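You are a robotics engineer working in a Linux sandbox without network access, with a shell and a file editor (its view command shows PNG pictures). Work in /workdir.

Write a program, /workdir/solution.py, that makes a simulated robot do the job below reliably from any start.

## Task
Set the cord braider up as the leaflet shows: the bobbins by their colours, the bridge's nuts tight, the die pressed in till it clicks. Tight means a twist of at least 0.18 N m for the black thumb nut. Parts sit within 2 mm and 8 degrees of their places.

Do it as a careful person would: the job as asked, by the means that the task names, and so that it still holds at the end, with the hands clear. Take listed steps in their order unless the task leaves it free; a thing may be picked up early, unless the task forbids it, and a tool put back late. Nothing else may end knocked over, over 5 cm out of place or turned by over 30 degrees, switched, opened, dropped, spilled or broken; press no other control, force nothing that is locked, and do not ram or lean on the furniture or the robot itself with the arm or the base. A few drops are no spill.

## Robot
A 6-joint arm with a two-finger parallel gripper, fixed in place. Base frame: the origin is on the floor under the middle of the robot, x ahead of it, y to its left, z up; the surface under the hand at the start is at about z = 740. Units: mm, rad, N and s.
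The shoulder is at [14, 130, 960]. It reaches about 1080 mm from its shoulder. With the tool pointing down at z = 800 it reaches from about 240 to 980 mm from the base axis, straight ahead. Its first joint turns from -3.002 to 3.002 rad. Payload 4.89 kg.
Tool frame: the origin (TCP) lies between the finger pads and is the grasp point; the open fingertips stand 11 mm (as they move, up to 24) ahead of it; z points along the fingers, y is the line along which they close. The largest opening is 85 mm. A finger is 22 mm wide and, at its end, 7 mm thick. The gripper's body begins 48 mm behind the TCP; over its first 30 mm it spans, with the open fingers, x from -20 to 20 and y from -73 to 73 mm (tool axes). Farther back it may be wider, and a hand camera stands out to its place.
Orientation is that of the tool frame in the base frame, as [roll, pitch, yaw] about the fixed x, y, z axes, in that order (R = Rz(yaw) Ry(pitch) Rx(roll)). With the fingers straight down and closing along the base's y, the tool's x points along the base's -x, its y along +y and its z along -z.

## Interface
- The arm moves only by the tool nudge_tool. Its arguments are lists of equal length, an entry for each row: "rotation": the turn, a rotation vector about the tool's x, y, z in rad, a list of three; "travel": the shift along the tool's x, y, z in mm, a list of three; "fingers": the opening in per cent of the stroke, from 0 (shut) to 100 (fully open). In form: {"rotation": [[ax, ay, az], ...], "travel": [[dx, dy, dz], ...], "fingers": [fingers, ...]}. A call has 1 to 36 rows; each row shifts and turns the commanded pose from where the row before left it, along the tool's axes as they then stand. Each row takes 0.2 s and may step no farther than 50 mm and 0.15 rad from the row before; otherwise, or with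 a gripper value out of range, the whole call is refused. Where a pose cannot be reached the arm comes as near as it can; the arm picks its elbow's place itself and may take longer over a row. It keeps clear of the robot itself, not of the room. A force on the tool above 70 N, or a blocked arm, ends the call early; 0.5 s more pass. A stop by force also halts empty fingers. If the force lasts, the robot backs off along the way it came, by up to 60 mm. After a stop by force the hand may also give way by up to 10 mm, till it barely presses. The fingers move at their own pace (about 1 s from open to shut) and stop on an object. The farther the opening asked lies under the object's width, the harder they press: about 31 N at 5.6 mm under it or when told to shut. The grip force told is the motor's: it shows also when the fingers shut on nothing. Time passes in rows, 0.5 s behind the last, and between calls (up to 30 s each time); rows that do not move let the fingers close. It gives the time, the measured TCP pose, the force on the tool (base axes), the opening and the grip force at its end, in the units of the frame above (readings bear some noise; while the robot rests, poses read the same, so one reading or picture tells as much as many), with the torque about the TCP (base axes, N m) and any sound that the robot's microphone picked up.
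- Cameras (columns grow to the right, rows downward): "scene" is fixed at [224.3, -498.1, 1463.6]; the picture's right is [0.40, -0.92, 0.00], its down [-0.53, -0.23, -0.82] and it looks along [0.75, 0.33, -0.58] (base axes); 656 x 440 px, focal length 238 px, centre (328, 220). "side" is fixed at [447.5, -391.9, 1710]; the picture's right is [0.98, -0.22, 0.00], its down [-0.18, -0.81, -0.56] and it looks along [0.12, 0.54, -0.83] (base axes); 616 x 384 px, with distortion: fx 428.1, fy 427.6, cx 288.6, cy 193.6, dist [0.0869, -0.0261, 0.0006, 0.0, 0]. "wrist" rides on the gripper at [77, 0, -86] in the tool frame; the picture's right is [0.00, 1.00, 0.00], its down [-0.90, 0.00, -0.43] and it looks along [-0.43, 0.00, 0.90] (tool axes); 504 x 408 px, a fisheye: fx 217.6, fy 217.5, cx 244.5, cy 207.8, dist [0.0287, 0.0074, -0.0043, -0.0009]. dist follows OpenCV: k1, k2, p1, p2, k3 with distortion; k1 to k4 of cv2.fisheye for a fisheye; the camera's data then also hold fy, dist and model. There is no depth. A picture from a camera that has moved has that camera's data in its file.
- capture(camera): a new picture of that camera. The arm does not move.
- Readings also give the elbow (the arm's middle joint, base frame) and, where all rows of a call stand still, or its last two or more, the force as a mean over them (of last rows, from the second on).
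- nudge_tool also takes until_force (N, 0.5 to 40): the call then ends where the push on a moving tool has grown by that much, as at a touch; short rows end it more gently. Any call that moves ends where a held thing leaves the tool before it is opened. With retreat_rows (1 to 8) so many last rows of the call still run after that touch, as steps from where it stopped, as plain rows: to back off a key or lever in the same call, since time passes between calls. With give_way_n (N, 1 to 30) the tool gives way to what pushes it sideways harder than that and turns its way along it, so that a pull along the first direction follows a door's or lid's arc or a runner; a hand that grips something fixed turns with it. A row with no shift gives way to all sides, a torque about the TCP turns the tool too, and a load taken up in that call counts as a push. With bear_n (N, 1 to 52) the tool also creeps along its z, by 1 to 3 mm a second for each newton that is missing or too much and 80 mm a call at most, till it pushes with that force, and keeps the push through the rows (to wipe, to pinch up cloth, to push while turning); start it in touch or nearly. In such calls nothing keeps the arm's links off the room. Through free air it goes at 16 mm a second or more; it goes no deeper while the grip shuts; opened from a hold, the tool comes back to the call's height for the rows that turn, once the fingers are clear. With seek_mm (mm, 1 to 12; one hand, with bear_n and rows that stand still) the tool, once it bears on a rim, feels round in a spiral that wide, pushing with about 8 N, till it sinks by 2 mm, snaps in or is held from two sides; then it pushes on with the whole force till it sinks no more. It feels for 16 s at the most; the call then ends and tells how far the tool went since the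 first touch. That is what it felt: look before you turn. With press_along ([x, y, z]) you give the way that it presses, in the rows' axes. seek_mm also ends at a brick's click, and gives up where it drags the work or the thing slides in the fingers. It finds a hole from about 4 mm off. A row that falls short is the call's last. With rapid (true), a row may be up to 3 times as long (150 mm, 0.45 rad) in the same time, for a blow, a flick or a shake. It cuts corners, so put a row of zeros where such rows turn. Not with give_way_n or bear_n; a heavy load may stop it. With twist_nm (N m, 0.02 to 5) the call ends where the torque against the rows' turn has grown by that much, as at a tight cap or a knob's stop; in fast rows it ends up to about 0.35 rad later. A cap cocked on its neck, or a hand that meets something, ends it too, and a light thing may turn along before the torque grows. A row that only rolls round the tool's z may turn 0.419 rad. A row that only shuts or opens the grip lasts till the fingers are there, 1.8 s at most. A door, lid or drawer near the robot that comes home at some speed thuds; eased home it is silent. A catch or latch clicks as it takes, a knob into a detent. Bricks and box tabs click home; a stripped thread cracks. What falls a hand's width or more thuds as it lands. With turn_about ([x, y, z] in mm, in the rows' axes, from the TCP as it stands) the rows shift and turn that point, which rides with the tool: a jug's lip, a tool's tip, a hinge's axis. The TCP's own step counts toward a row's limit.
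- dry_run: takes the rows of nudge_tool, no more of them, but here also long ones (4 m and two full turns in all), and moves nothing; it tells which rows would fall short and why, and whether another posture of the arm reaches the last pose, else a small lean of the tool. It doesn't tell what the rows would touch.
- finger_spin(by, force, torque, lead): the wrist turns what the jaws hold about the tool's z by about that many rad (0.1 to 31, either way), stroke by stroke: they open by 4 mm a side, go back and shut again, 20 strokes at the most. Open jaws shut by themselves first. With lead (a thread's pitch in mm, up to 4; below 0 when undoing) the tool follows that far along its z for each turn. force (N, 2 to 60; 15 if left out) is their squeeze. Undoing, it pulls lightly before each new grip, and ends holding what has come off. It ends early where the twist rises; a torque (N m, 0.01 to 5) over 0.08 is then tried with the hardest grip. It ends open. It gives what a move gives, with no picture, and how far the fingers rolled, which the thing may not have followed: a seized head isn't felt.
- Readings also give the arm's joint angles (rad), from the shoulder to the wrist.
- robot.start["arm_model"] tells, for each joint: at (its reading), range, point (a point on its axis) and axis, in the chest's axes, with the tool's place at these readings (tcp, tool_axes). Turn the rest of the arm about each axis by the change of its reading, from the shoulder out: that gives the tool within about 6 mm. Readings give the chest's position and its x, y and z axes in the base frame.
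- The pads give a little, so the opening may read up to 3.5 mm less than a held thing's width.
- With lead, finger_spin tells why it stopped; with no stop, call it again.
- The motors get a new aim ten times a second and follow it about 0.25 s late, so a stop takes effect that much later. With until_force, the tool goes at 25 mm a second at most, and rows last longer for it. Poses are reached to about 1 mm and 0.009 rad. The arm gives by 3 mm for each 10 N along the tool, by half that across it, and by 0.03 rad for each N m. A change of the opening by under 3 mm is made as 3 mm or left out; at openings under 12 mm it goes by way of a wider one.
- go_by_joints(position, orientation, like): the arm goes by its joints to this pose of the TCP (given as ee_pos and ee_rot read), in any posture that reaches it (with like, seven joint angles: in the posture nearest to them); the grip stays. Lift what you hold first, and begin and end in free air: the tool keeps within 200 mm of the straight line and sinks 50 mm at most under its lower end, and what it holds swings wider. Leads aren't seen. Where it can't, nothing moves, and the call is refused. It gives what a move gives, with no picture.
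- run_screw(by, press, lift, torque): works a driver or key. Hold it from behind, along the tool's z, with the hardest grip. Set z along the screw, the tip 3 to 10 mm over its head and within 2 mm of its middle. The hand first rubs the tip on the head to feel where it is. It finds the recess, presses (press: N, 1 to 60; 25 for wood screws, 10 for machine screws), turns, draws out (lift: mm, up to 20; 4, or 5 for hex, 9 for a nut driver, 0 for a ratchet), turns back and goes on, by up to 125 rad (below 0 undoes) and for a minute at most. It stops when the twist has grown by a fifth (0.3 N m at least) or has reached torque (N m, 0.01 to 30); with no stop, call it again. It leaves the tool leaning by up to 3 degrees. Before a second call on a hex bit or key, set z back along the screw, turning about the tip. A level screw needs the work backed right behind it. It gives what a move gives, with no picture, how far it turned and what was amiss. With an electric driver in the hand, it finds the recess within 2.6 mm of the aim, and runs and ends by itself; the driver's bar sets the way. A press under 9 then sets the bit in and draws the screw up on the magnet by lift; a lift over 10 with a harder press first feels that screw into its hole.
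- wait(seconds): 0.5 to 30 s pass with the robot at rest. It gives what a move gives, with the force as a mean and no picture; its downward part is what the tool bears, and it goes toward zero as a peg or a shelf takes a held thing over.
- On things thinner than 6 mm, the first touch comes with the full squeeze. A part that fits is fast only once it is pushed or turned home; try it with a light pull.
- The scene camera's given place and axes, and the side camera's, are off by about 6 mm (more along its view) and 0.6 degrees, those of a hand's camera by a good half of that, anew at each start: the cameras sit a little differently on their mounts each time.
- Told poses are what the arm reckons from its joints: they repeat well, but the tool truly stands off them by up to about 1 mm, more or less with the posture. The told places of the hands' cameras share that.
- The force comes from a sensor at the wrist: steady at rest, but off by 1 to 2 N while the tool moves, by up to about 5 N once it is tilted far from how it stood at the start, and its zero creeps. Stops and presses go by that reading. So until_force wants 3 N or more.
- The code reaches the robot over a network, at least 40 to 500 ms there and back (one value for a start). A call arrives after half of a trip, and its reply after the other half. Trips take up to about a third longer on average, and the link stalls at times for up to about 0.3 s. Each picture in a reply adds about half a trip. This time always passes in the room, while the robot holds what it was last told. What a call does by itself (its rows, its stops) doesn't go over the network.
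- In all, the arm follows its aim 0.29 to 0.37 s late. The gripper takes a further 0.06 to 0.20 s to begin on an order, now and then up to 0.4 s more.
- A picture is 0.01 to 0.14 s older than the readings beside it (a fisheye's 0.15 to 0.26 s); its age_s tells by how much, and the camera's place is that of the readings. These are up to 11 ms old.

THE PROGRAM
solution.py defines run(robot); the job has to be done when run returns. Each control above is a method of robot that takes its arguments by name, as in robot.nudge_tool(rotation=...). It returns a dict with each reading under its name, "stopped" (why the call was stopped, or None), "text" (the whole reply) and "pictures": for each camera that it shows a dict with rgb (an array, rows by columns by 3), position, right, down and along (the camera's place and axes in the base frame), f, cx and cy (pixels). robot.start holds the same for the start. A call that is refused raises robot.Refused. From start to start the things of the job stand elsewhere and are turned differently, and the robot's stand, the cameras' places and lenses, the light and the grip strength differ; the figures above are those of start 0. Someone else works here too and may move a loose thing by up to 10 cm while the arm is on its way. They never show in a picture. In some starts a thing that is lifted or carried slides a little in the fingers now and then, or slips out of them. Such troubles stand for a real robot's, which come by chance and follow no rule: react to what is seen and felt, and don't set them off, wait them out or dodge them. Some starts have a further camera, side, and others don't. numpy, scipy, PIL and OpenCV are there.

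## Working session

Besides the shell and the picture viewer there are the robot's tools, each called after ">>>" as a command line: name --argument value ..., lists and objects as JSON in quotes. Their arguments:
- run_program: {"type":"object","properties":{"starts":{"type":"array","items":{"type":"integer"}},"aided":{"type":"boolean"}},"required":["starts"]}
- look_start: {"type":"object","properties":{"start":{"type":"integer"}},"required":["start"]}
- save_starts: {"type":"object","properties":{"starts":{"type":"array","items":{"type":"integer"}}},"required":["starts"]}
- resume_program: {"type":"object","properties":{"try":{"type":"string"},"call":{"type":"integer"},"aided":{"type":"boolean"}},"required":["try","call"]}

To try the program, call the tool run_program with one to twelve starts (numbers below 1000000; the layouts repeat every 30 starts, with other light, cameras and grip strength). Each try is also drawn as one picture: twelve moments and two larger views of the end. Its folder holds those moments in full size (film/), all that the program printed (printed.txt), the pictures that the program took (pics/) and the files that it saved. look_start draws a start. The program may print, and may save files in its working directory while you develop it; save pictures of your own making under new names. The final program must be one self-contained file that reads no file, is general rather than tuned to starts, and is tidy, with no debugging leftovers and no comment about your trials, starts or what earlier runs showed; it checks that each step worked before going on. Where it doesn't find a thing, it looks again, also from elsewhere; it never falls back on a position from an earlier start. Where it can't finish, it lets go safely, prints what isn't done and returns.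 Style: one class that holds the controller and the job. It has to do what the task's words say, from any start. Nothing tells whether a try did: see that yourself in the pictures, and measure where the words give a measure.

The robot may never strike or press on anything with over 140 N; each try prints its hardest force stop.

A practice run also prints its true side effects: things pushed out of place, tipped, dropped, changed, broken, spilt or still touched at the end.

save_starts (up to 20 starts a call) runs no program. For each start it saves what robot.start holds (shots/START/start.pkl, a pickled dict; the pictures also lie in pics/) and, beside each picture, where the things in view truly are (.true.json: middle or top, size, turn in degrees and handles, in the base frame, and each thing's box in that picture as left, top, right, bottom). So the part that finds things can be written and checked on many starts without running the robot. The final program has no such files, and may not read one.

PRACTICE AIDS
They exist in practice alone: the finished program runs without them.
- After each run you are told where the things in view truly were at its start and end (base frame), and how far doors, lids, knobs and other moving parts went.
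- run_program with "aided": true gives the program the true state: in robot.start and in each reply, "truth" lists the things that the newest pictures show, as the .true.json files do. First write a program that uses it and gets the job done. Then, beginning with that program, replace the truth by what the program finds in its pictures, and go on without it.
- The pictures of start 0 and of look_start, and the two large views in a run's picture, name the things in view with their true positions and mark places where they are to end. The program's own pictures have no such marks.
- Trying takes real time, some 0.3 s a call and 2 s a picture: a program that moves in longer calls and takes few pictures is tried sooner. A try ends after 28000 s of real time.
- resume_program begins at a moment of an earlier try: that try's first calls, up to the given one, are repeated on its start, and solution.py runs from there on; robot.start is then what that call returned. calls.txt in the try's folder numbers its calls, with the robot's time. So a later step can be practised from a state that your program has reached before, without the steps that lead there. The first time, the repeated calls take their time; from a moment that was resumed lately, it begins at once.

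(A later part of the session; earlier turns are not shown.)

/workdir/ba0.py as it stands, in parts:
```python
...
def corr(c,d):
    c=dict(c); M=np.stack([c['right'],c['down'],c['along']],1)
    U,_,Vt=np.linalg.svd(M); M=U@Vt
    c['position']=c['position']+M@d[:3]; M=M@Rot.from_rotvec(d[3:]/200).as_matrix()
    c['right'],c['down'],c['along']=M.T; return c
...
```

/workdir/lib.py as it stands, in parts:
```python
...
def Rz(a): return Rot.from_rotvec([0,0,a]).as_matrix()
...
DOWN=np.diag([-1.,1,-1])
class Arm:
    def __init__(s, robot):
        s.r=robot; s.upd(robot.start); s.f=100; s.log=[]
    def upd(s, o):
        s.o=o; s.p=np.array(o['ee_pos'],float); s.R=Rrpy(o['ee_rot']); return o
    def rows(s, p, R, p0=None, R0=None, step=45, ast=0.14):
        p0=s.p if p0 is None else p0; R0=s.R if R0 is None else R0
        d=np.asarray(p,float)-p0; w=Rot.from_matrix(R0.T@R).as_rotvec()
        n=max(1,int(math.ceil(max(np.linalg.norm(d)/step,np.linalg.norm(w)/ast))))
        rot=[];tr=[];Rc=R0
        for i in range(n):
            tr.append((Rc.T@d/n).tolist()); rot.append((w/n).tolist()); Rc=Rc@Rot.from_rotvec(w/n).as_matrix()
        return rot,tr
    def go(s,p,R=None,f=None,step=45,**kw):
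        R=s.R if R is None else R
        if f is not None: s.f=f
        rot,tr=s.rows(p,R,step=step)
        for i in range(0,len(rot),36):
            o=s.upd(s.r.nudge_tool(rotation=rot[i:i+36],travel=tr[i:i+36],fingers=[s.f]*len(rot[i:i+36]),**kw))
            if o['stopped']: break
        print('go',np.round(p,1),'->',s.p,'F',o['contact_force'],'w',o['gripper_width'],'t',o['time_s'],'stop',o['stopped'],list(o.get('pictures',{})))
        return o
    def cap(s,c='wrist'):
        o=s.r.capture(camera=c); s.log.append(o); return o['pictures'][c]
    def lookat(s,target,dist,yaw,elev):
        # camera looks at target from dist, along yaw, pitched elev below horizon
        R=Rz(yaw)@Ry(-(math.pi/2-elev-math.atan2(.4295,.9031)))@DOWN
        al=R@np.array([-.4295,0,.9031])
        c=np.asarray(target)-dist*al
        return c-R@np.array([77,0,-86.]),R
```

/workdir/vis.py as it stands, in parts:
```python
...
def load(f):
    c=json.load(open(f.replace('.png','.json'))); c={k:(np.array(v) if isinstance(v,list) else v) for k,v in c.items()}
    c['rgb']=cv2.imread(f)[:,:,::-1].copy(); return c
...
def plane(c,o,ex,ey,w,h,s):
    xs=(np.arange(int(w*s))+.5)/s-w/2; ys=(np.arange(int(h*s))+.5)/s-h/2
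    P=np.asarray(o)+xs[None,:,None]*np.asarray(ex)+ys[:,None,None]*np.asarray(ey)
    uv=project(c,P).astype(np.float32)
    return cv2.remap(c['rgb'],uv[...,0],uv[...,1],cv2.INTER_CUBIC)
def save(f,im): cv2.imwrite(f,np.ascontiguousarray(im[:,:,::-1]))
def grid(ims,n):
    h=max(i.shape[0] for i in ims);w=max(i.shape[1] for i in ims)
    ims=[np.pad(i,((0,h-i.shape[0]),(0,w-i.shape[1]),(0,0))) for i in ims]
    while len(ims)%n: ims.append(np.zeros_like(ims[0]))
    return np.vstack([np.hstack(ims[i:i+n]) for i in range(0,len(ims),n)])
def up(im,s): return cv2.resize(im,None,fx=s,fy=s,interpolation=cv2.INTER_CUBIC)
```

View /workdir/v/a.png

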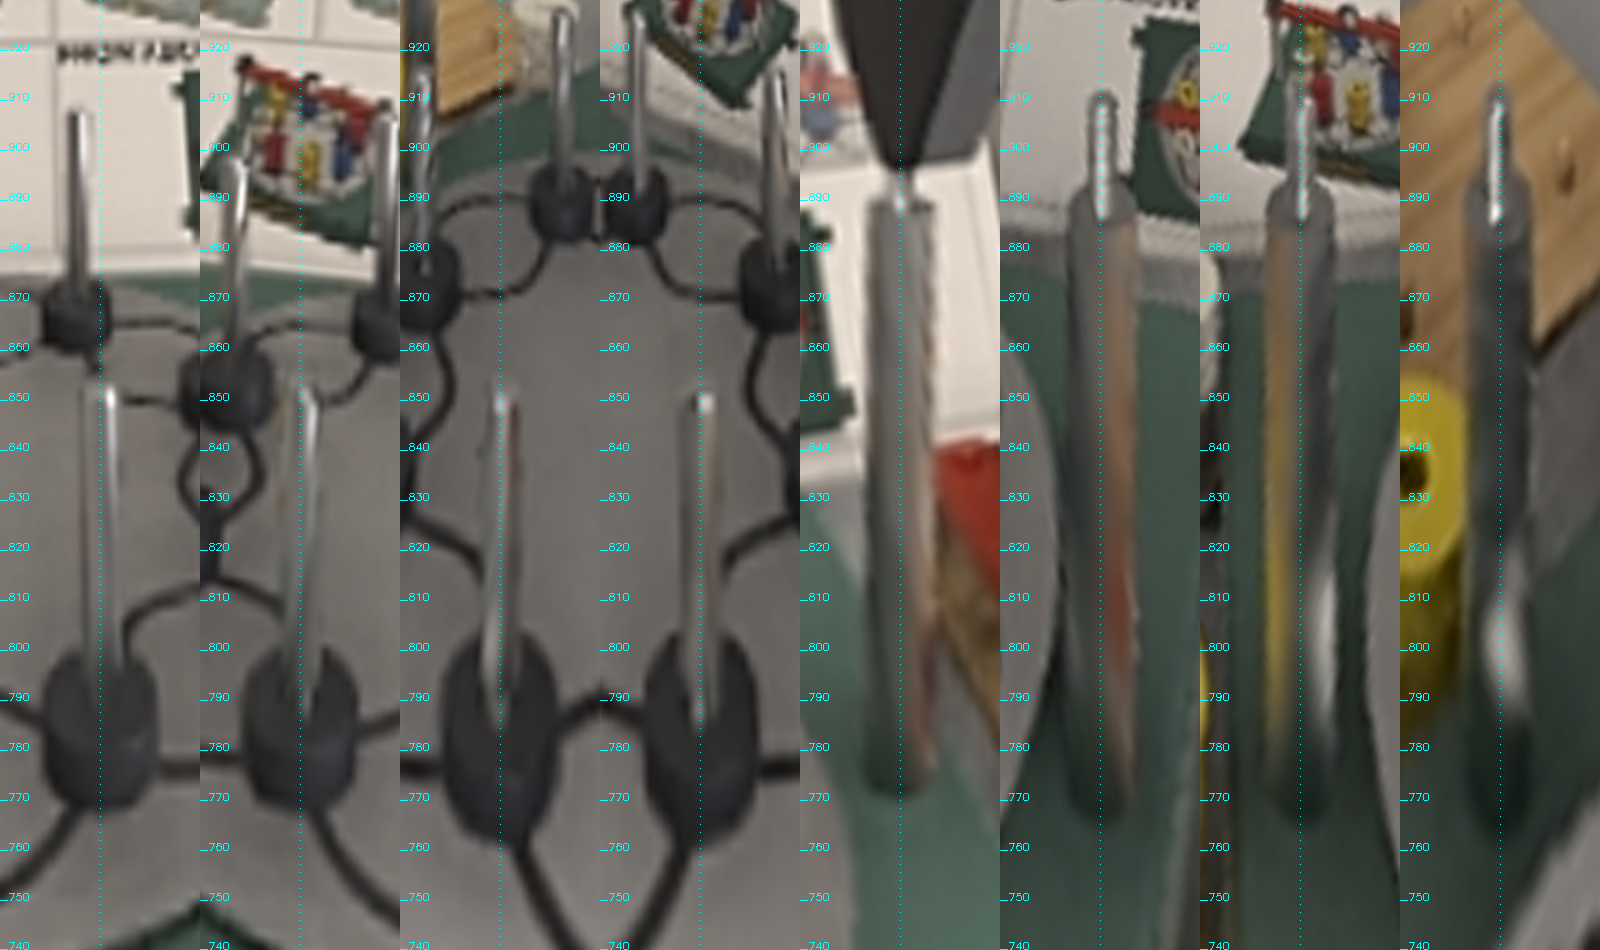

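```bash
cd /workdir; cat > main.py <<'EOF'
def run(robot):
    a=Arm(robot)
    c=robot.start['pictures']['side']
    P=c['position']+400*c['along']
    # tool x (or y) towards the camera, fingers along picture right
    z=c['down']; x=-c['along']; y=np.cross(z,x); R=np.stack([x,y,z],1); R=Rot.from_matrix(R).as_matrix()
    a.go([500,0,1200],DOWN@Rz(1.3))
    print(Rot.from_matrix(a.R.T@R).as_rotvec())
    R2=R@Rz(math.pi)
    R=R if Rot.from_matrix(a.R.T@R).magnitude()<Rot.from_matrix(a.R.T@R2).magnitude() else R2
    a.go(P+60*z,R); 
    for f in (100,55,35):
        a.go(a.p,f=f); a.upd(robot.wait(seconds=1)); a.cap('side'); a.log[-1]['pose']=(a.p,a.R,a.o['gripper_width']); a.cap()
    a.go(a.p,R@Rz(-math.pi/2)); a.upd(robot.wait(seconds=1)); a.cap('side'); a.log[-1]['pose']=(a.p,a.R,a.o['gripper_width'])
    a.go([500,0,1200],DOWN@Rz(1.3),f=100); a.go([500,0,1000],DOWN)
    T={t['name']:t for t in robot.start['truth']}
    for tgt,yaw,el,d in (([462,-137,747],0,25,190),([462,-137,747],0,75,170),([548,250,768],0,25,190),([548,250,796],0,80,150),([737,-117,759],0,40,180),([737,-117,759],0,80,170),([737,-117,759],1.2,60,170),([600,-52,766],0,80,170)):
        p,R=a.lookat(tgt,d,yaw,math.radians(el))
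        a.go(a.p*[1,1,0]+[0,0,1000]); a.go([p[0],p[1],1000],R); a.go(p,R); a.upd(robot.wait(seconds=.5)); a.cap()
    pickle.dump(a.log,open('log.pkl','wb'))
EOF
cat lib.py main.py > solution.py
```

```text
(no output)
```

>>> run_program --starts '[0]' --aided true

```text
start 0: the program ran to its end; ended at 82 s after 59 calls; force stops 0; side effects: none; picture: runs/006_start0/film.png
truly, at the start (base frame, mm): scarlet bobbin middle [548.0, 250.0, 768.0], turned -18.0 degrees; ivory bobbin middle [502.0, 425.0, 768.0], turned -148.0 degrees; navy bobbin middle [903.0, 439.0, 768.0], turned 10.0 degrees; lemon bobbin middle [718.0, 279.0, 768.0], turned -92.0 degrees; ivory bobbin middle [805.0, 276.0, 771.0], turned -166.0 degrees; scarlet bobbin middle [748.0, 397.0, 776.0], turned -90.0 degrees; lemon bobbin middle [681.0, 467.0, 768.0], turned 76.0 degrees; navy bobbin middle [531.0, 329.0, 768.0], turned 101.0 degrees; die bridge middle [721.0, -58.0, 762.0], turned -3.0 degrees; black thumb nut middle [462.0, -137.0, 747.0], turned 93.0 degrees; black thumb nut middle [713.0, -188.0, 747.0], turned 122.0 degrees; braiding die middle [737.0, -117.0, 759.0], turned -86.0 degrees
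truly, at the end (base frame, mm): scarlet bobbin middle [548.0, 250.0, 768.0], turned -18.0 degrees; ivory bobbin middle [502.0, 425.0, 768.0], turned -148.0 degrees; navy bobbin middle [903.0, 439.0, 768.0], turned 10.0 degrees; lemon bobbin middle [718.0, 279.0, 768.0], turned -92.0 degrees; ivory bobbin middle [805.0, 276.0, 771.0], turned -166.0 degrees; scarlet bobbin middle [748.0, 397.0, 776.0], turned -90.0 degrees; navy bobbin middle [531.0, 329.0, 768.0], turned 101.0 degrees; die bridge middle [721.0, -58.0, 762.0], turned -3.0 degrees; black thumb nut middle [462.0, -137.0, 747.0], turned 93.0 degrees; black thumb nut middle [713.0, -188.0, 747.0], turned 122.0 degrees; braiding die middle [737.0, -117.0, 759.0], turned -86.0 degrees; bridge board middle [719.0, -85.0, 749.0], turned -93.0 degrees; brass bush middle [603.0, -255.0, 754.0], turned -90.0 degrees; pinion spindle middle [713.0, -255.0, 775.0], turned -90.0 degrees; brass bush middle [603.0, -310.0, 754.0], turned -90.0 degrees; pinion spindle middle [713.0, -310.0, 775.0], turned -90.0 degrees
3] w 85.2 t 23.7 stop None []
go [ 500    0 1000] -> [ 5.0080e+02 -7.0000e-01  1.0002e+03] F [0.0, -0.6, 0.4] w 85.2 t 26.5 stop None []
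go [ 5.008e+02 -7.000e-01  1.000e+03] -> [ 5.002e+02 -6.000e-01  9.992e+02] F [-0.1, -0.3, 0.4] w 85.2 t 27.4 stop None []
go [ 403.9 -137.  1000. ] -> [ 404.4 -136.9  999.9] F [0.2, -0.2, -0.7] w 85.2 t 29.2 stop None []
go [ 403.9 -137.   810. ] -> [ 403.  -136.9  920. ] F [0.2, -0.7, -0.4] w 85.2 t 30.6 stop None []
go [ 403.  -136.7 1000. ] -> [ 402.9 -136.7 1000.1] F [0.2, -0.9, -1.2] w 85.2 t 33.1 stop None []
go [ 478.1 -137.  1000. ] -> [ 478.8 -137.2 1000.4] F [0.1, -0.2, 0.1] w 85.2 t 35.3 stop None []
go [ 478.1 -137.   812.7] -> [ 477.6 -137.6  812.5] F [0.3, -0.3, 0.1] w 85.2 t 37.1 stop None []
go [ 477.6 -137.5 1000. ] -> [ 477.8 -136.4  999.3] F [0.2, -0.5, -0.6] w 85.2 t 40.2 stop None []
go [ 489.9  250.  1000. ] -> [491.9 249.7 999.9] F [0.1, -0.9, -0.5] w 85.2 t 42.8 stop None []
go [489.9 250.  831. ] -> [490.6 249.7 830.8] F [0.2, -0.6, -0.4] w 85.2 t 44.4 stop None []
go [ 490.5  249.7 1000. ] -> [ 489.9  249.1 1000.4] F [0.3, -1.1, -0.8] w 85.2 t 47.3 stop None []
go [ 573.3  250.  1000. ] -> [ 572.9  250.7 1000.7] F [0.0, -0.5, -0.5] w 85.2 t 49.5 stop None []
go [573.3 250.  840.3] -> [573.7 250.4 839.8] F [0.1, 0.2, -0.1] w 85.2 t 51.0 stop None []
go [ 573.8  250.3 1000. ] -> [573.9 250.4 999.5] F [0.0, 0.1, -0.3] w 85.2 t 54.1 stop None []
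go [ 704.9 -117.  1000. ] -> [ 705.9 -115.1  999.7] F [0.1, -0.3, -0.2] w 85.2 t 57.5 stop None []
go [ 704.9 -117.   828.5] -> [ 704.4 -118.   829.8] F [0.3, -0.1, -0.4] w 85.2 t 59.9 stop None []
go [ 704.4 -118.1 1000. ] -> [ 705.2 -117.8  999.8] F [0.3, -0.2, -0.4] w 85.2 t 62.9 stop None []
go [ 758.8 -117.  1000. ] -> [ 758.6 -116.7 1000.7] F [-0.1, -0.2, -0.1] w 85.2 t 64.8 stop None []
go [ 758.8 -117.   823. ] -> [ 759.  -116.8  822.3] F [0.1, 0.0, 0.5] w 85.2 t 66.4 stop None []
go [ 759.1 -116.2 1000. ] -> [ 759.2 -116.3 1000.5] F [-0.4, -0.1, 0.0] w 85.2 t 69.4 stop None []
go [ 736.5 -118.3 1000. ] -> [ 736.5 -118.   999.5] F [0.5, -0.1, 0.3] w 85.2 t 72.0 stop None []
go [ 736.5 -118.3  826.6] -> [ 735.7 -118.6  826.6] F [0.2, -0.2, 0.7] w 85.2 t 73.6 stop None []
go [ 736.2 -118.8 1000. ] -> [ 736.4 -118.6 1000.8] F [-0.1, -0.2, 0.3] w 85.2 t 76.6 stop None []
go [ 621.8  -52.  1000. ] -> [622.7 -52.3 999.8] F [0.4, 0.2, -0.2] w 85.2 t 79.2 stop None []
go [621.8 -52.  830. ] -> [621.  -51.6 829.5] F [0.4, 0.1, 0.4] w 85.2 t 80.7 stop None []
```

```bash
cd /workdir; python3 -c "
from ba0 import *
import pickle
L=pickle.load(open('runs/006_start0/log.pkl','rb'))
ims=[]
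for o in L:
    if 'pose' in o:
        p,R,w=o['pose']; c=o['pictures']['side']; print(p,w,R.T@(c['position']-p))
        ex=R[:,1] if abs(R[:,0]@c['along'])>.7 else R[:,0]
        im=plane(c,p-R[:,2]*110,ex,R[:,2],220 if len(ims)!=3 else 260,300,2)
        for z in range(-260,41,20):
            y=min(int((z+260)*2),599); im[y,::6]=(0,255,255); cv2.putText(im,str(z),(0,y),0,.35,(0,255,255))
        for x in range(-100,101,20): im[::6,im.shape[1]//2+2*x]=(0,255,255) if x else (255,0,0)
        ims.append((255*(im/255.)**.6).astype(np.uint8))
save('v/a.png',np.hstack(ims))
p=np.load('p0.npy')
cs=[corr(o['pictures']['wrist'],p[7:13]) for o in L[7:]]
T=[[462,-137,747],[462,-137,747],[548,250,768],[548,250,796],[737,-117,759],[737,-117,759],[737,-117,759],[601,-52,766]]
ims=[]
for c,t in zip(cs,T):
    d=t-c['position']; d/=np.linalg.norm(d); ex=np.cross(d,-c['down']); ex/=np.linalg.norm(ex); ex=-c['right']+d*(d@c['right']); ey=np.cross(d,ex)
    s=5 if t[2]==768 else 8
    im=plane(c,t,ex,ey,400/s,400/s,s); im=(255*(im/255.)**.6).astype(np.uint8)
    for k in range(0,400,5*s): im[k,:5]=im[:5,k]=(0,255,255)
    ims.append(im)
save('v/b.png',grid(ims,4))
"
```

```text
[ 485.9 -221.4 1345.1] 85.2 [-4.00341274e+02  2.53300556e-02 -5.85122514e+01]
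[ 486.  -221.4 1345.1] 47.3 [-400.35149374    1.5007532   -58.48879549]
[ 486.  -221.4 1345.1] 30.4 [-400.35149374    1.5007532   -58.48879549]
[ 485.9 -221.2 1345.4] 30.4 [   1.02313595 -400.17632088  -58.34445475]
```

View /workdir/v/a.png

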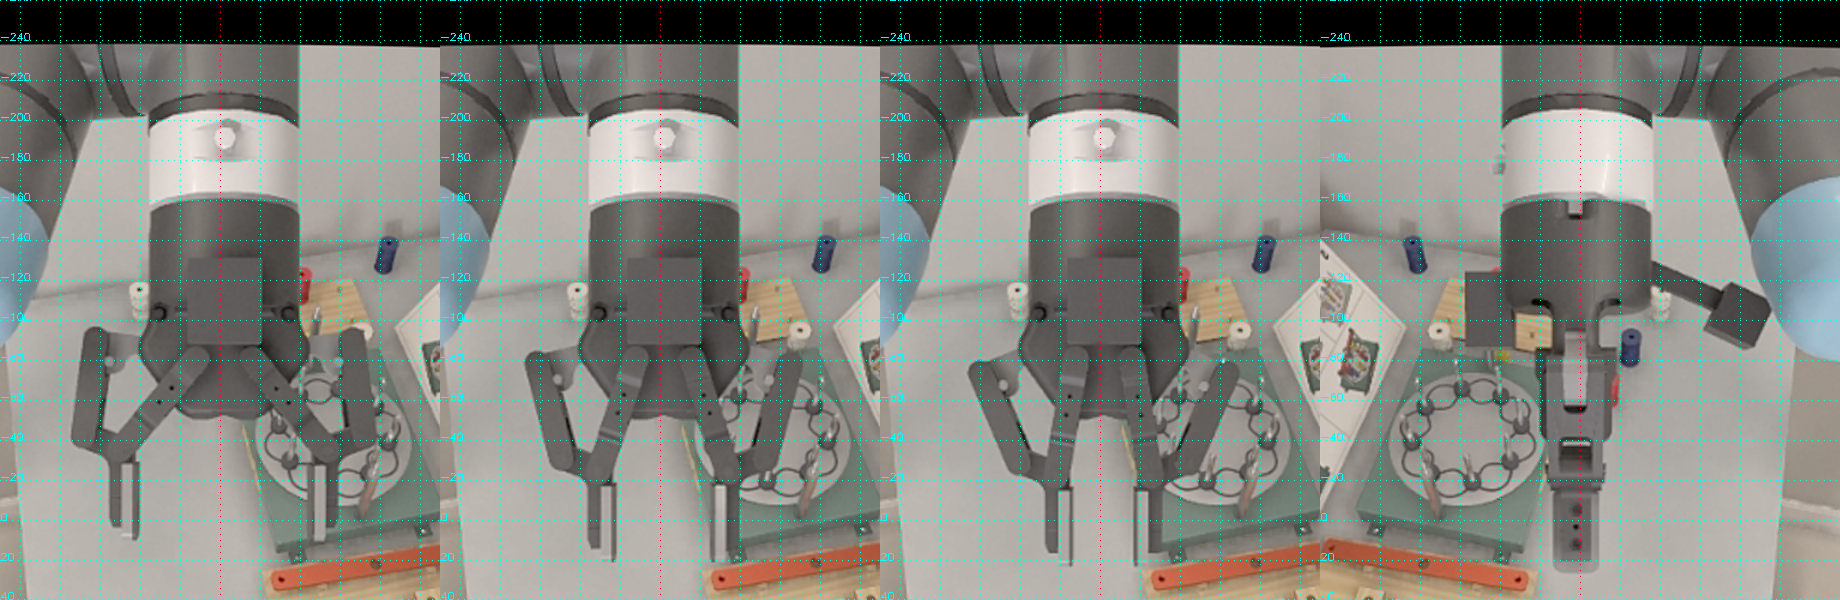

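View /workdir/v/b.png

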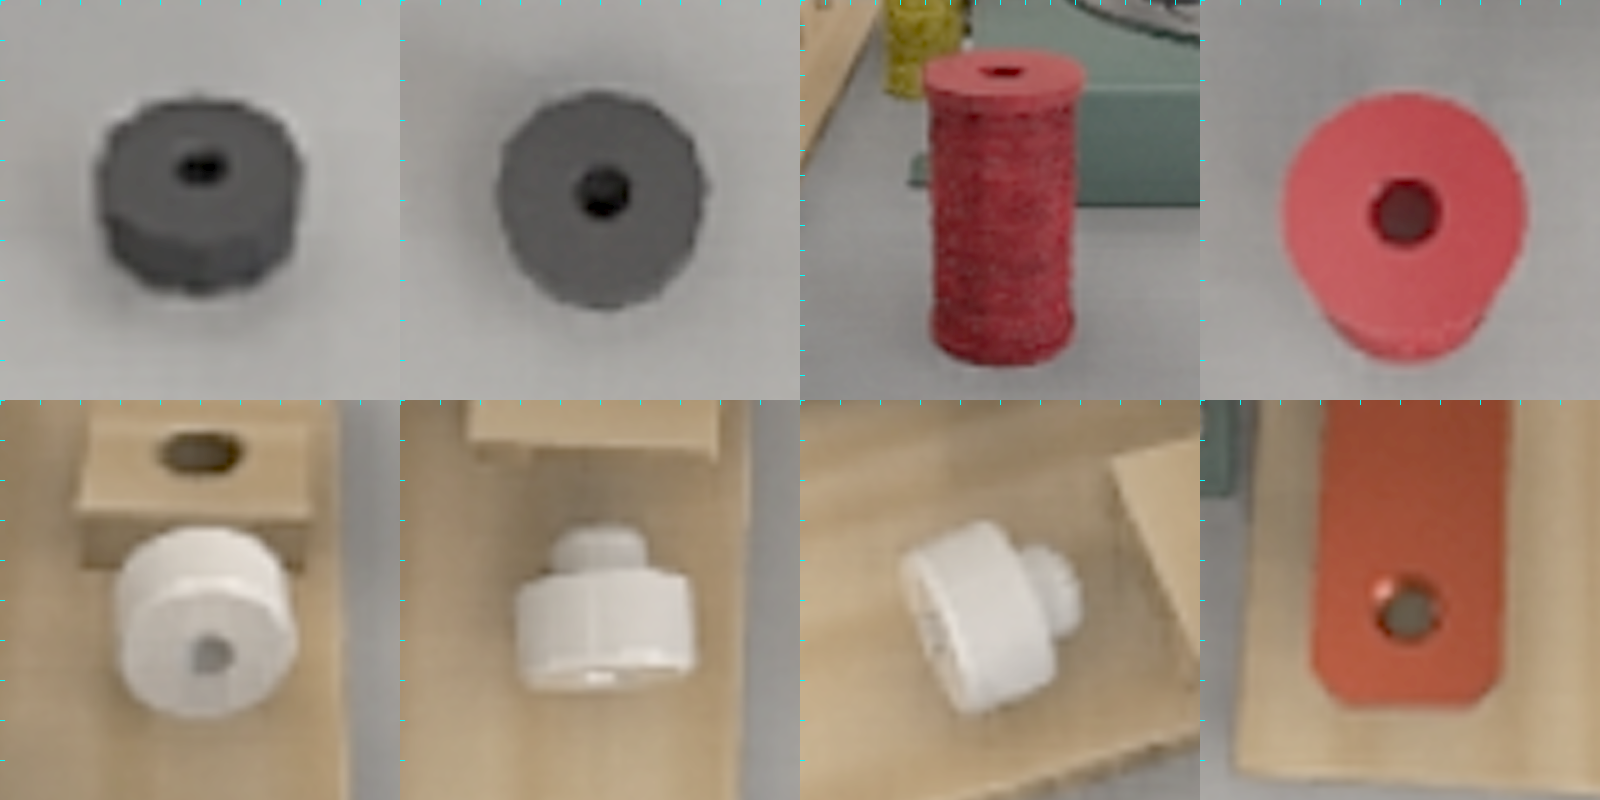

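```bash
cd /workdir; cat >> lib.py <<'EOF'
np.set_printoptions(suppress=True,precision=2,linewidth=200)
def extra(o):
    return ' | '.join(l for l in o['text'].split('\n') if l.split(':')[0] not in ('time_s','ee_pos','ee_rot','contact_force','gripper_width','joint angles','elbow','chest position','chest axes',"joints allow a turn about the tool's z of"))
def still(a,n=1,**kw):
    o=a.upd(a.r.nudge_tool(rotation=[[0,0,0]]*n,travel=[[0,0,0]]*n,fingers=[a.f]*n,**kw))
    print('still',kw,a.p,'F',o['contact_force'],'w',o['gripper_width'],'t',o['time_s'],'stop',o['stopped'],extra(o)); return o
B=np.array([717.65,124.53]); YAW=-0.004
def spot(deg,r,z):
    t=math.radians(deg)+YAW; return np.array([B[0]+r*math.cos(t),B[1]+r*math.sin(t),z])
EOF
cat > main.py <<'EOF'
def run(robot):
    a=Arm(robot)
    a.go([548,250,900],DOWN,f=60)
    for i in range(3): still(a)
    a.upd(robot.wait(seconds=1)); print(a.p,a.o['ee_rot'])
    for d in (.2,.2,.2,.2,.2,.5,.5,.5,-.5,-.5,-.5,1,-1,2,-2):
        p=a.p; a.upd(robot.nudge_tool(rotation=[[0,0,0]],travel=[[0,d,0]],fingers=[60])); print(d,a.p-p,a.p,a.o['ee_rot'])
    for i in range(3):
        a.go([548,250,900],DOWN); print(a.o['ee_rot'])
    for (xy,deg,off) in (([548,250],157.5,0),([531,329],202.5,1),([502,425],22.5,2.5)):
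        a.go(xy+[930],DOWN,f=60)
        a.go(xy+[830],DOWN)
        a.go(xy+[796],DOWN,step=15); a.go(xy+[796],DOWN); a.cap(); pg=a.p
        a.f=0; still(a,1); a.cap()
        a.go(a.p*[1,1,0]+[0,0,960]); a.cap()
        e=pg-np.r_[xy,796]
        t=spot(deg,74,0)+e+[0,off,0]
        a.go(t+[0,0,960],DOWN); a.go(t+[0,0,915],DOWN); a.go(t+[0,0,915],DOWN); a.cap()
        o=a.go(t+[0,0,880],DOWN,step=4,until_force=4); print(extra(o))
        if o['stopped']:
            still(a,2,bear_n=8,seek_mm=4)
        o=a.go(a.p*[1,1,0]+[0,0,838],DOWN,step=5,until_force=8); print(extra(o))
        a.cap(); a.f=50; still(a,1)
        a.go(a.p*[1,1,0]+[0,0,960]); a.cap()
    pickle.dump(a.log,open('log.pkl','wb'))
EOF
cat lib.py main.py > solution.py
```

```text
(no output)
```

>>> run_program --starts '[0]' --aided true

```text
start 0: the program ran to its end; ended at 111 s after 82 calls; force stops 0; side effects: none; picture: runs/007_start0/film.png
truly, at the start (base frame, mm): scarlet bobbin middle [548.0, 250.0, 768.0], turned -18.0 degrees; ivory bobbin middle [502.0, 425.0, 768.0], turned -148.0 degrees; navy bobbin middle [903.0, 439.0, 768.0], turned 10.0 degrees; lemon bobbin middle [718.0, 279.0, 768.0], turned -92.0 degrees; ivory bobbin middle [805.0, 276.0, 771.0], turned -166.0 degrees; scarlet bobbin middle [748.0, 397.0, 776.0], turned -90.0 degrees; lemon bobbin middle [681.0, 467.0, 768.0], turned 76.0 degrees; navy bobbin middle [531.0, 329.0, 768.0], turned 101.0 degrees; die bridge middle [721.0, -58.0, 762.0], turned -3.0 degrees; black thumb nut middle [462.0, -137.0, 747.0], turned 93.0 degrees; black thumb nut middle [713.0, -188.0, 747.0], turned 122.0 degrees; braiding die middle [737.0, -117.0, 759.0], turned -86.0 degrees
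truly, at the end (base frame, mm): scarlet bobbin middle [649.0, 154.0, 820.0], turned -18.0 degrees; ivory bobbin middle [787.0, 153.0, 820.0], turned -148.0 degrees; navy bobbin middle [903.0, 439.0, 768.0], turned 10.0 degrees; lemon bobbin middle [718.0, 279.0, 768.0], turned -92.0 degrees; ivory bobbin middle [805.0, 276.0, 771.0], turned -166.0 degrees; scarlet bobbin middle [748.0, 397.0, 776.0], turned -90.0 degrees; lemon bobbin middle [681.0, 467.0, 768.0], turned 76.0 degrees; navy bobbin middle [650.0, 96.0, 820.0], turned 102.0 degrees; die bridge middle [721.0, -58.0, 762.0], turned -3.0 degrees; black thumb nut middle [462.0, -137.0, 747.0], turned 93.0 degrees; black thumb nut middle [713.0, -188.0, 747.0], turned 122.0 degrees; braiding die middle [737.0, -117.0, 759.0], turned -86.0 degrees; braider leaflet middle [978.0, 104.0, 873.0], turned -89.0 degrees; bobbin board middle [716.0, 365.0, 751.0], turned -90.0 degrees; bridge board middle [719.0, -85.0, 749.0], turned -93.0 degrees; pinion spindle middle [713.0, -255.0, 775.0], turned -90.0 degrees
F [0.3, -0.1, 0.0] w 42.8 t 75.7 stop None []
go [502 425 930] -> [502.3 425.7 928.9] F [0.7, -0.6, 0.0] w 51.7 t 78.5 stop None []
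go [502 425 830] -> [502.  424.1 830.6] F [0.2, -0.2, 0.5] w 51.7 t 79.9 stop None []
go [502 425 796] -> [501.7 425.1 795.5] F [0.3, -0.2, 0.8] w 51.7 t 81.2 stop None []
go [502 425 796] -> [502.6 425.8 796.7] F [0.1, -0.5, 0.3] w 51.7 t 82.2 stop None []
still {} [502.7 425.6 796.7] F [-0.1, -0.3, 0.4] w 30.4 t 84.0 stop None mean force: [0.0, -0.23, 0.31] | ft_torque: [0.05, -0.02, 0.03] | grip_force: 30.3
go [502.7 425.6 960. ] -> [502.1 425.1 959.7] F [0.0, -0.3, -0.7] w 30.4 t 85.8 stop None []
go [786.7 155.9 960.7] -> [787.8 156.7 961. ] F [0.4, 0.2, 0.1] w 30.4 t 88.6 stop None []
go [786.7 155.9 915.7] -> [786.1 155.9 916. ] F [0.3, -0.3, 0.5] w 30.4 t 89.9 stop None []
go [786.7 155.9 915.7] -> [787.6 155.9 915.8] F [0.0, -0.3, 0.4] w 30.4 t 90.9 stop None []
go [786.7 155.9 880.7] -> [787.  154.5 904.8] F [1.6, -2.1, -0.4] w 30.4 t 93.0 stop stopped in row 5: the force on the tool changed by as much as was asked; the commanded pose now lies on the row's line, as far along as the tool got []
ft_torque: [-0.12, -0.09, 0.0] | grip_force: 30.5 | stopped in row 5: the force on the tool changed by as much as was asked; the commanded pose now lies on the row's line, as far along as the tool got
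still {'bear_n': 8, 'seek_mm': 4} [787.9 153.6 848.7] F [-1.2, -0.3, 1.8] w 30.4 t 106.4 stop stopped in row 2: it sank and bears again, or is held from two sides; the commanded pose is now the measured one mean force: [0.78, -3.4, 4.33] | ft_torque: [-0.02, 0.12, 0.02] | grip_force: 30.8 | the tool went since the first touch: [0.7, -0.6, -0.1] | stopped in row 2: it sank and bears again, or is held from two sides; the commanded pose is now the measured one
go [787.9 153.6 838. ] -> [787.9 153.6 848.7] F [-0.5, -0.2, 0.6] w 30.4 t 107.7 stop stopped in row 3: the force on the tool changed by as much as was asked; the commanded pose now lies on the row's line, as far along as the tool got []
ft_torque: [0.01, 0.01, 0.03] | grip_force: 30.4 | stopped in row 3: the force on the tool changed by as much as was asked; the commanded pose now lies on the row's line, as far along as the tool got
still {} [787.9 153.6 848.7] F [0.1, -0.1, 0.4] w 42.3 t 109.1 stop None mean force: [0.06, -0.1, 0.3] | ft_torque: [-0.02, 0.01, 0.03] | grip_force: 0.0
go [787.9 153.6 960. ] -> [787.6 153.9 959.9] F [0.3, -0.3, -0.1] w 42.3 t 110.5 stop None []
```

```bash
cat /workdir/runs/007*/printed.txt | cut -c1-330
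```

```text
go [548 250 900] -> [547.5 249.7 899.7] F [-0.3, -0.1, 0.2] w 51.2 t 2.1 stop None []
still {} [547.3 249.9 899.9] F [-0.5, -0.3, 0.1] w 51.2 t 3.0 stop None mean force: [-0.16, -0.08, 0.07] | ft_torque: [0.03, -0.07, 0.01] | grip_force: 0.1
still {} [547.3 249.9 899.9] F [0.0, 0.1, 0.1] w 51.2 t 4.0 stop None mean force: [-0.15, -0.05, 0.07] | ft_torque: [-0.01, -0.01, 0.02] | grip_force: 0.1
still {} [547.3 249.9 899.9] F [-0.2, 0.2, 0.0] w 51.2 t 5.0 stop None mean force: [-0.16, -0.05, 0.08] | ft_torque: [-0.02, -0.04, 0.01] | grip_force: 0.0
[547.3 249.9 899.9] [3.141, 0.0, 3.141]
0.2 [0. 0. 0.] [547.3 249.9 899.9] [3.141, 0.0, 3.141]
0.2 [0. 0. 0.] [547.3 249.9 899.9] [3.141, 0.0, 3.141]
0.2 [0. 0. 0.] [547.3 249.9 899.9] [3.141, 0.0, 3.141]
0.2 [-0.3  1.1 -0.1] [547.  251.  899.8] [3.141, 0.0, 3.141]
0.2 [0. 0. 0.] [547.  251.  899.8] [3.141, 0.0, 3.141]
0.5 [0.9 0.3 0.2] [547.9 251.3 900. ] [3.141, 0.0, 3.141]
0.5 [-0.5  0.9  0.1] [547.4 252.2 900.1] [3.141, 0.0, 3.141]
0.5 [0. 0. 0.] [547.4 252.2 900.1] [3.141, 0.0, 3.141]
-0.5 [0. 0. 0.] [547.4 252.2 900.1] [3.141, 0.0, 3.141]
-0.5 [ 0.5 -0.8  0. ] [547.9 251.4 900.1] [3.141, 0.0, 3.141]
-0.5 [0.  0.  0.1] [547.9 251.4 900.2] [3.141, 0.0, 3.141]
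1 [-0.2  0.8 -0.1] [547.7 252.2 900.1] [3.141, 0.0, 3.141]
-1 [ 0.4 -0.8  0.1] [548.1 251.4 900.2] [3.141, 0.0, 3.141]
2 [-0.8  1.7 -0.1] [547.3 253.1 900.1] [3.141, 0.0, 3.141]
-2 [ 0.6 -1.6  0. ] [547.9 251.5 900.1] [3.14, 0.0, 3.141]
go [548 250 900] -> [547.9 249.4 900.3] F [0.3, -0.1, 0.1] w 51.2 t 22.0 stop None []
[3.141, 0.0, 3.141]
go [548 250 900] -> [547.4 250.1 899. ] F [-0.1, -0.4, 0.1] w 51.2 t 23.0 stop None []
[3.141, 0.0, 3.141]
go [548 250 900] -> [548.5 250.6 900.4] F [-0.3, -0.4, -0.1] w 51.2 t 23.9 stop None []
[3.141, 0.0, 3.141]
go [548 250 930] -> [547.4 249.2 930.6] F [-0.3, -0.3, -0.1] w 51.2 t 24.9 stop None []
go [548 250 830] -> [548.3 249.8 830. ] F [-0.3, -0.1, 0.4] w 51.2 t 26.3 stop None []
go [548 250 796] -> [548.3 249.6 795.8] F [0.3, -0.2, 0.3] w 51.2 t 27.6 stop None []
go [548 250 796] -> [547.7 250.7 795.7] F [0.1, -0.4, 0.1] w 51.2 t 28.6 stop None []
still {} [547.7 250.4 795.8] F [0.3, -0.5, 0.5] w 29.6 t 30.4 stop None mean force: [0.03, -0.51, 0.18] | ft_torque: [0.07, 0.03, 0.01] | grip_force: 31.1
go [547.7 250.4 960. ] -> [547.4 250.5 959.6] F [0.1, 0.0, -0.5] w 29.6 t 32.2 stop None []
go [649.1 153.8 959.7] -> [649.4 154.3 960.7] F [-0.2, -0.1, -0.3] w 29.6 t 34.0 stop None []
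go [649.1 153.8 914.7] -> [649.  154.1 914.3] F [-0.2, -0.3, 0.3] w 29.6 t 35.2 stop None []
go [649.1 153.8 914.7] -> [648.9 154.2 914.2] F [0.4, -0.1, 0.0] w 29.6 t 36.2 stop None []
go [649.1 153.8 879.7] -> [649.8 153.7 880.1] F [-0.1, -0.3, 0.2] w 29.6 t 39.0 stop None []
ft_torque: [0.02, -0.02, 0.02] | grip_force: 31.2
go [649.8 153.7 838. ] -> [649.5 153.6 848. ] F [-0.1, -0.3, 0.8] w 29.6 t 41.6 stop stopped in row 9: the force on the tool changed by as much as was asked; the commanded pose now lies on the row's line, as far along as the tool got []
ft_torque: [0.04, 0.01, 0.01] | grip_force: 30.8 | stopped in row 9: the force on the tool changed by as much as was asked; the commanded pose now lies on the row's line, as far along as the tool got
still {} [649.5 153.6 847.9] F [0.1, -0.5, 0.1] w 42.8 t 43.0 stop None mean force: [0.06, -0.59, 0.33] | ft_torque: [0.05, 0.02, 0.01] | grip_force: 0.0
go [649.5 153.6 960. ] -> [649.5 153.4 960.2] F [0.0, -0.1, 0.2] w 42.8 t 44.3 stop None []
go [531 329 930] -> [530.4 329.4 929.8] F [0.2, -0.4, 0.3] w 51.7 t 46.5 stop None []
go [531 329 830] -> [531.2 328.2 829.4] F [0.0, -0.1, 0.6] w 51.7 t 47.9 stop None []
go [531 329 796] -> [530.6 329.3 796.6] F [-0.1, -0.1, 0.6] w 51.7 t 49.2 stop None []
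go [531 329 796] -> [530.7 329.3 795.7] F [0.1, -0.1, 0.3] w 51.7 t 50.2 stop None []
still {} [530.7 329.1 795.6] F [-0.1, 0.0, 0.5] w 29.6 t 52.0 stop None mean force: [-0.01, -0.19, 0.35] | ft_torque: [0.02, -0.02, 0.01] | grip_force: 31.0
go [530.7 329.1 960. ] -> [531.6 329.5 960.6] F [0.2, -0.3, -0.3] w 29.6 t 53.8 stop None []
go [648.9  97.8 959.7] -> [649.6  97.4 959.7] F [0.0, -0.1, -0.4] w 29.6 t 56.2 stop None []
go [648.9  97.8 914.7] -> [648.2  97.9 914.7] F [0.3, -0.2, 0.3] w 29.6 t 57.4 stop None []
go [648.9  97.8 914.7] -> [649.   98.4 914.5] F [0.2, -0.2, -0.1] w 29.6 t 58.3 stop None []
go [648.9  97.8 879.7] -> [649.5  97.8 907.2] F [1.0, -1.2, 0.0] w 29.6 t 60.1 stop stopped in row 4: the force on the tool changed by as much as was asked; the commanded pose now lies on the row's line, as far along as the tool got []
ft_torque: [-0.02, 0.03, 0.0] | grip_force: 30.8 | stopped in row 4: the force on the tool changed by as much as was asked; the commanded pose now lies on the row's line, as far along as the tool got
still {'bear_n': 8, 'seek_mm': 4} [649.8  96.4 847.5] F [0.0, 0.9, 0.8] w 29.6 t 71.2 stop stopped in row 2: it sank and bears again, or is held from two sides; the commanded pose is now the measured one mean force: [1.51, -2.08, 3.98] | ft_torque: [0.01, 0.03, 0.01] | grip_force: 30.6 | the tool went since the first touch: [0.3
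go [649.8  96.4 838. ] -> [649.7  96.5 847.5] F [0.1, -0.1, 1.0] w 29.6 t 72.4 stop stopped in row 2: the force on the tool changed by as much as was asked; the commanded pose now lies on the row's line, as far along as the tool got []
ft_torque: [0.03, 0.04, 0.0] | grip_force: 30.5 | stopped in row 2: the force on the tool changed by as much as was asked; the commanded pose now lies on the row's line, as far along as the tool got
still {} [649.7  96.5 847.5] F [0.4, -0.1, 0.2] w 42.8 t 74.2 stop None mean force: [0.14, -0.16, 0.23] | ft_torque: [0.01, 0.06, 0.03] | grip_force: 0.0
go [649.7  96.5 960. ] -> [649.7  96.8 960.7] F [0.3, -0.1, 0.0] w 42.8 t 75.7 stop None []
go [502 425 930] -> [502.3 425.7 928.9] F [0.7, -0.6, 0.0] w 51.7 t 78.5 stop None []
go [502 425 830] -> [502.  424.1 830.6] F [0.2, -0.2, 0.5] w 51.7 t 79.9 stop None []
go [502 425 796] -> [501.7 425.1 795.5] F [0.3, -0.2, 0.8] w 51.7 t 81.2 stop None []
go [502 425 796] -> [502.6 425.8 796.7] F [0.1, -0.5, 0.3] w 51.7 t 82.2 stop None []
still {} [502.7 425.6 796.7] F [-0.1, -0.3, 0.4] w 30.4 t 84.0 stop None mean force: [0.0, -0.23, 0.31] | ft_torque: [0.05, -0.02, 0.03] | grip_force: 30.3
go [502.7 425.6 960. ] -> [502.1 425.1 959.7] F [0.0, -0.3, -0.7] w 30.4 t 85.8 stop None []
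go [786.7 155.9 960.7] -> [787.8 156.7 961. ] F [0.4, 0.2, 0.1] w 30.4 t 88.6 stop None []
go [786.7 155.9 915.7] -> [786.1 155.9 916. ] F [0.3, -0.3, 0.5] w 30.4 t 89.9 stop None []
go [786.7 155.9 915.7] -> [787.6 155.9 915.8] F [0.0, -0.3, 0.4] w 30.4 t 90.9 stop None []
go [786.7 155.9 880.7] -> [787.  154.5 904.8] F [1.6, -2.1, -0.4] w 30.4 t 93.0 stop stopped in row 5: the force on the tool changed by as much as was asked; the commanded pose now lies on the row's line, as far along as the tool got []
ft_torque: [-0.12, -0.09, 0.0] | grip_force: 30.5 | stopped in row 5: the force on the tool changed by as much as was asked; the commanded pose now lies on the row's line, as far along as the tool got
still {'bear_n': 8, 'seek_mm': 4} [787.9 153.6 848.7] F [-1.2, -0.3, 1.8] w 30.4 t 106.4 stop stopped in row 2: it sank and bears again, or is held from two sides; the commanded pose is now the measured one mean force: [0.78, -3.4, 4.33] | ft_torque: [-0.02, 0.12, 0.02] | grip_force: 30.8 | the tool went since the first touch: [
go [787.9 153.6 838. ] -> [787.9 153.6 848.7] F [-0.5, -0.2, 0.6] w 30.4 t 107.7 stop stopped in row 3: the force on the tool changed by as much as was asked; the commanded pose now lies on the row's line, as far along as the tool got []
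ft_torque: [0.01, 0.01, 0.03] | grip_force: 30.4 | stopped in row 3: the force on the tool changed by as much as was asked; the commanded pose now lies on the row's line, as far along as the tool got
still {} [787.9 153.6 848.7] F [0.1, -0.1, 0.4] w 42.3 t 109.1 stop None mean force: [0.06, -0.1, 0.3] | ft_torque: [-0.02, 0.01, 0.03] | grip_force: 0.0
go [787.9 153.6 960. ] -> [787.6 153.9 959.9] F [0.3, -0.3, -0.1] w 42.3 t 110.5 stop None []
```

```bash
cd /workdir; python3 -c "
from ba0 import *
import pickle
L=pickle.load(open('runs/007_start0/log.pkl','rb'))
ims=[up(o['pictures']['wrist']['rgb'][::-1,::-1][40:300,130:390],2) for o in L[:6]]
save('v/a.png',grid(ims,3))
"
python3 - <<'EOF'
s=open('/workdir/lib.py').read()
s=s.replace("s.r=robot; s.upd(robot.start); s.f=100; s.log=[]","s.r=robot; s.upd(robot.start); s.f=100; s.log=[]; s.sync()\n    def sync(s): s.cp,s.cR=s.p,s.R")
s=s.replace("p0=s.p if p0 is None else p0; R0=s.R if R0 is None else R0","p0=s.cp; R0=s.cR")
s=s.replace("R=s.R if R is None else R","R=s.cR if R is None else R")
s=s.replace("        print('go',np.round(p,1),'->',s.p,'F',o['contact_force'],'w',o['gripper_width'],'t',o['time_s'],'stop',o['stopped'],list(o.get('pictures',{})))","""        if o['stopped']:
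            d=np.asarray(p,float)-s.cp; k=np.clip((s.p-s.cp)@d/(d@d+1e-9),0,1); s.cp=s.cp+k*d; s.cR=s.cR@Rot.from_rotvec(k*Rot.from_matrix(s.cR.T@R).as_rotvec()).as_matrix()
            if 'measured' in o['stopped']: s.sync()
        else: s.cp=np.asarray(p,float); s.cR=R
        print('go',np.round(p,1),'->',s.p,o['ee_rot'],'F',o['contact_force'],'w',o['gripper_width'],'t',o['time_s'],extra(o) if kw or o['stopped'] else '')""")
s=s.replace("    print('still',kw,a.p,'F',o['contact_force'],'w',o['gripper_width'],'t',o['time_s'],'stop',o['stopped'],extra(o)); return o","    if kw: a.sync()\n    print('still',kw,a.p,'F',o['contact_force'],'w',o['gripper_width'],'t',o['time_s'],extra(o)); return o")
open('/workdir/lib.py','w').write(s)
EOF
cat > main.py <<'EOF'
def run(robot):
    a=Arm(robot)
    yb=math.radians(-3); P=np.array([721,-58,0.])
    R=Rz(yb)@DOWN
    a.go(P+[0,0,960],R,f=55); a.go(P+[0,0,830]); a.cap(); a.go(P+[0,0,779],step=15)
    a.f=0; still(a); a.cap()
    a.go(P+[0,0,970]); a.cap()
    R=Rz(YAW+math.pi/2)@DOWN
    a.go(spot(0,0,970),R); a.go(spot(0,0,945)); a.cap()
    o=a.go(spot(0,0,895),step=4,until_force=5); a.cap()
    if a.p[2]>910:
        still(a,2,bear_n=8,seek_mm=4); a.cap()
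    a.f=50; still(a); a.go(spot(0,0,980)); a.cap()
    pickle.dump(a.log,open('log.pkl','wb'))
EOF
cat lib.py main.py > solution.py
```

```text
(no output)
```

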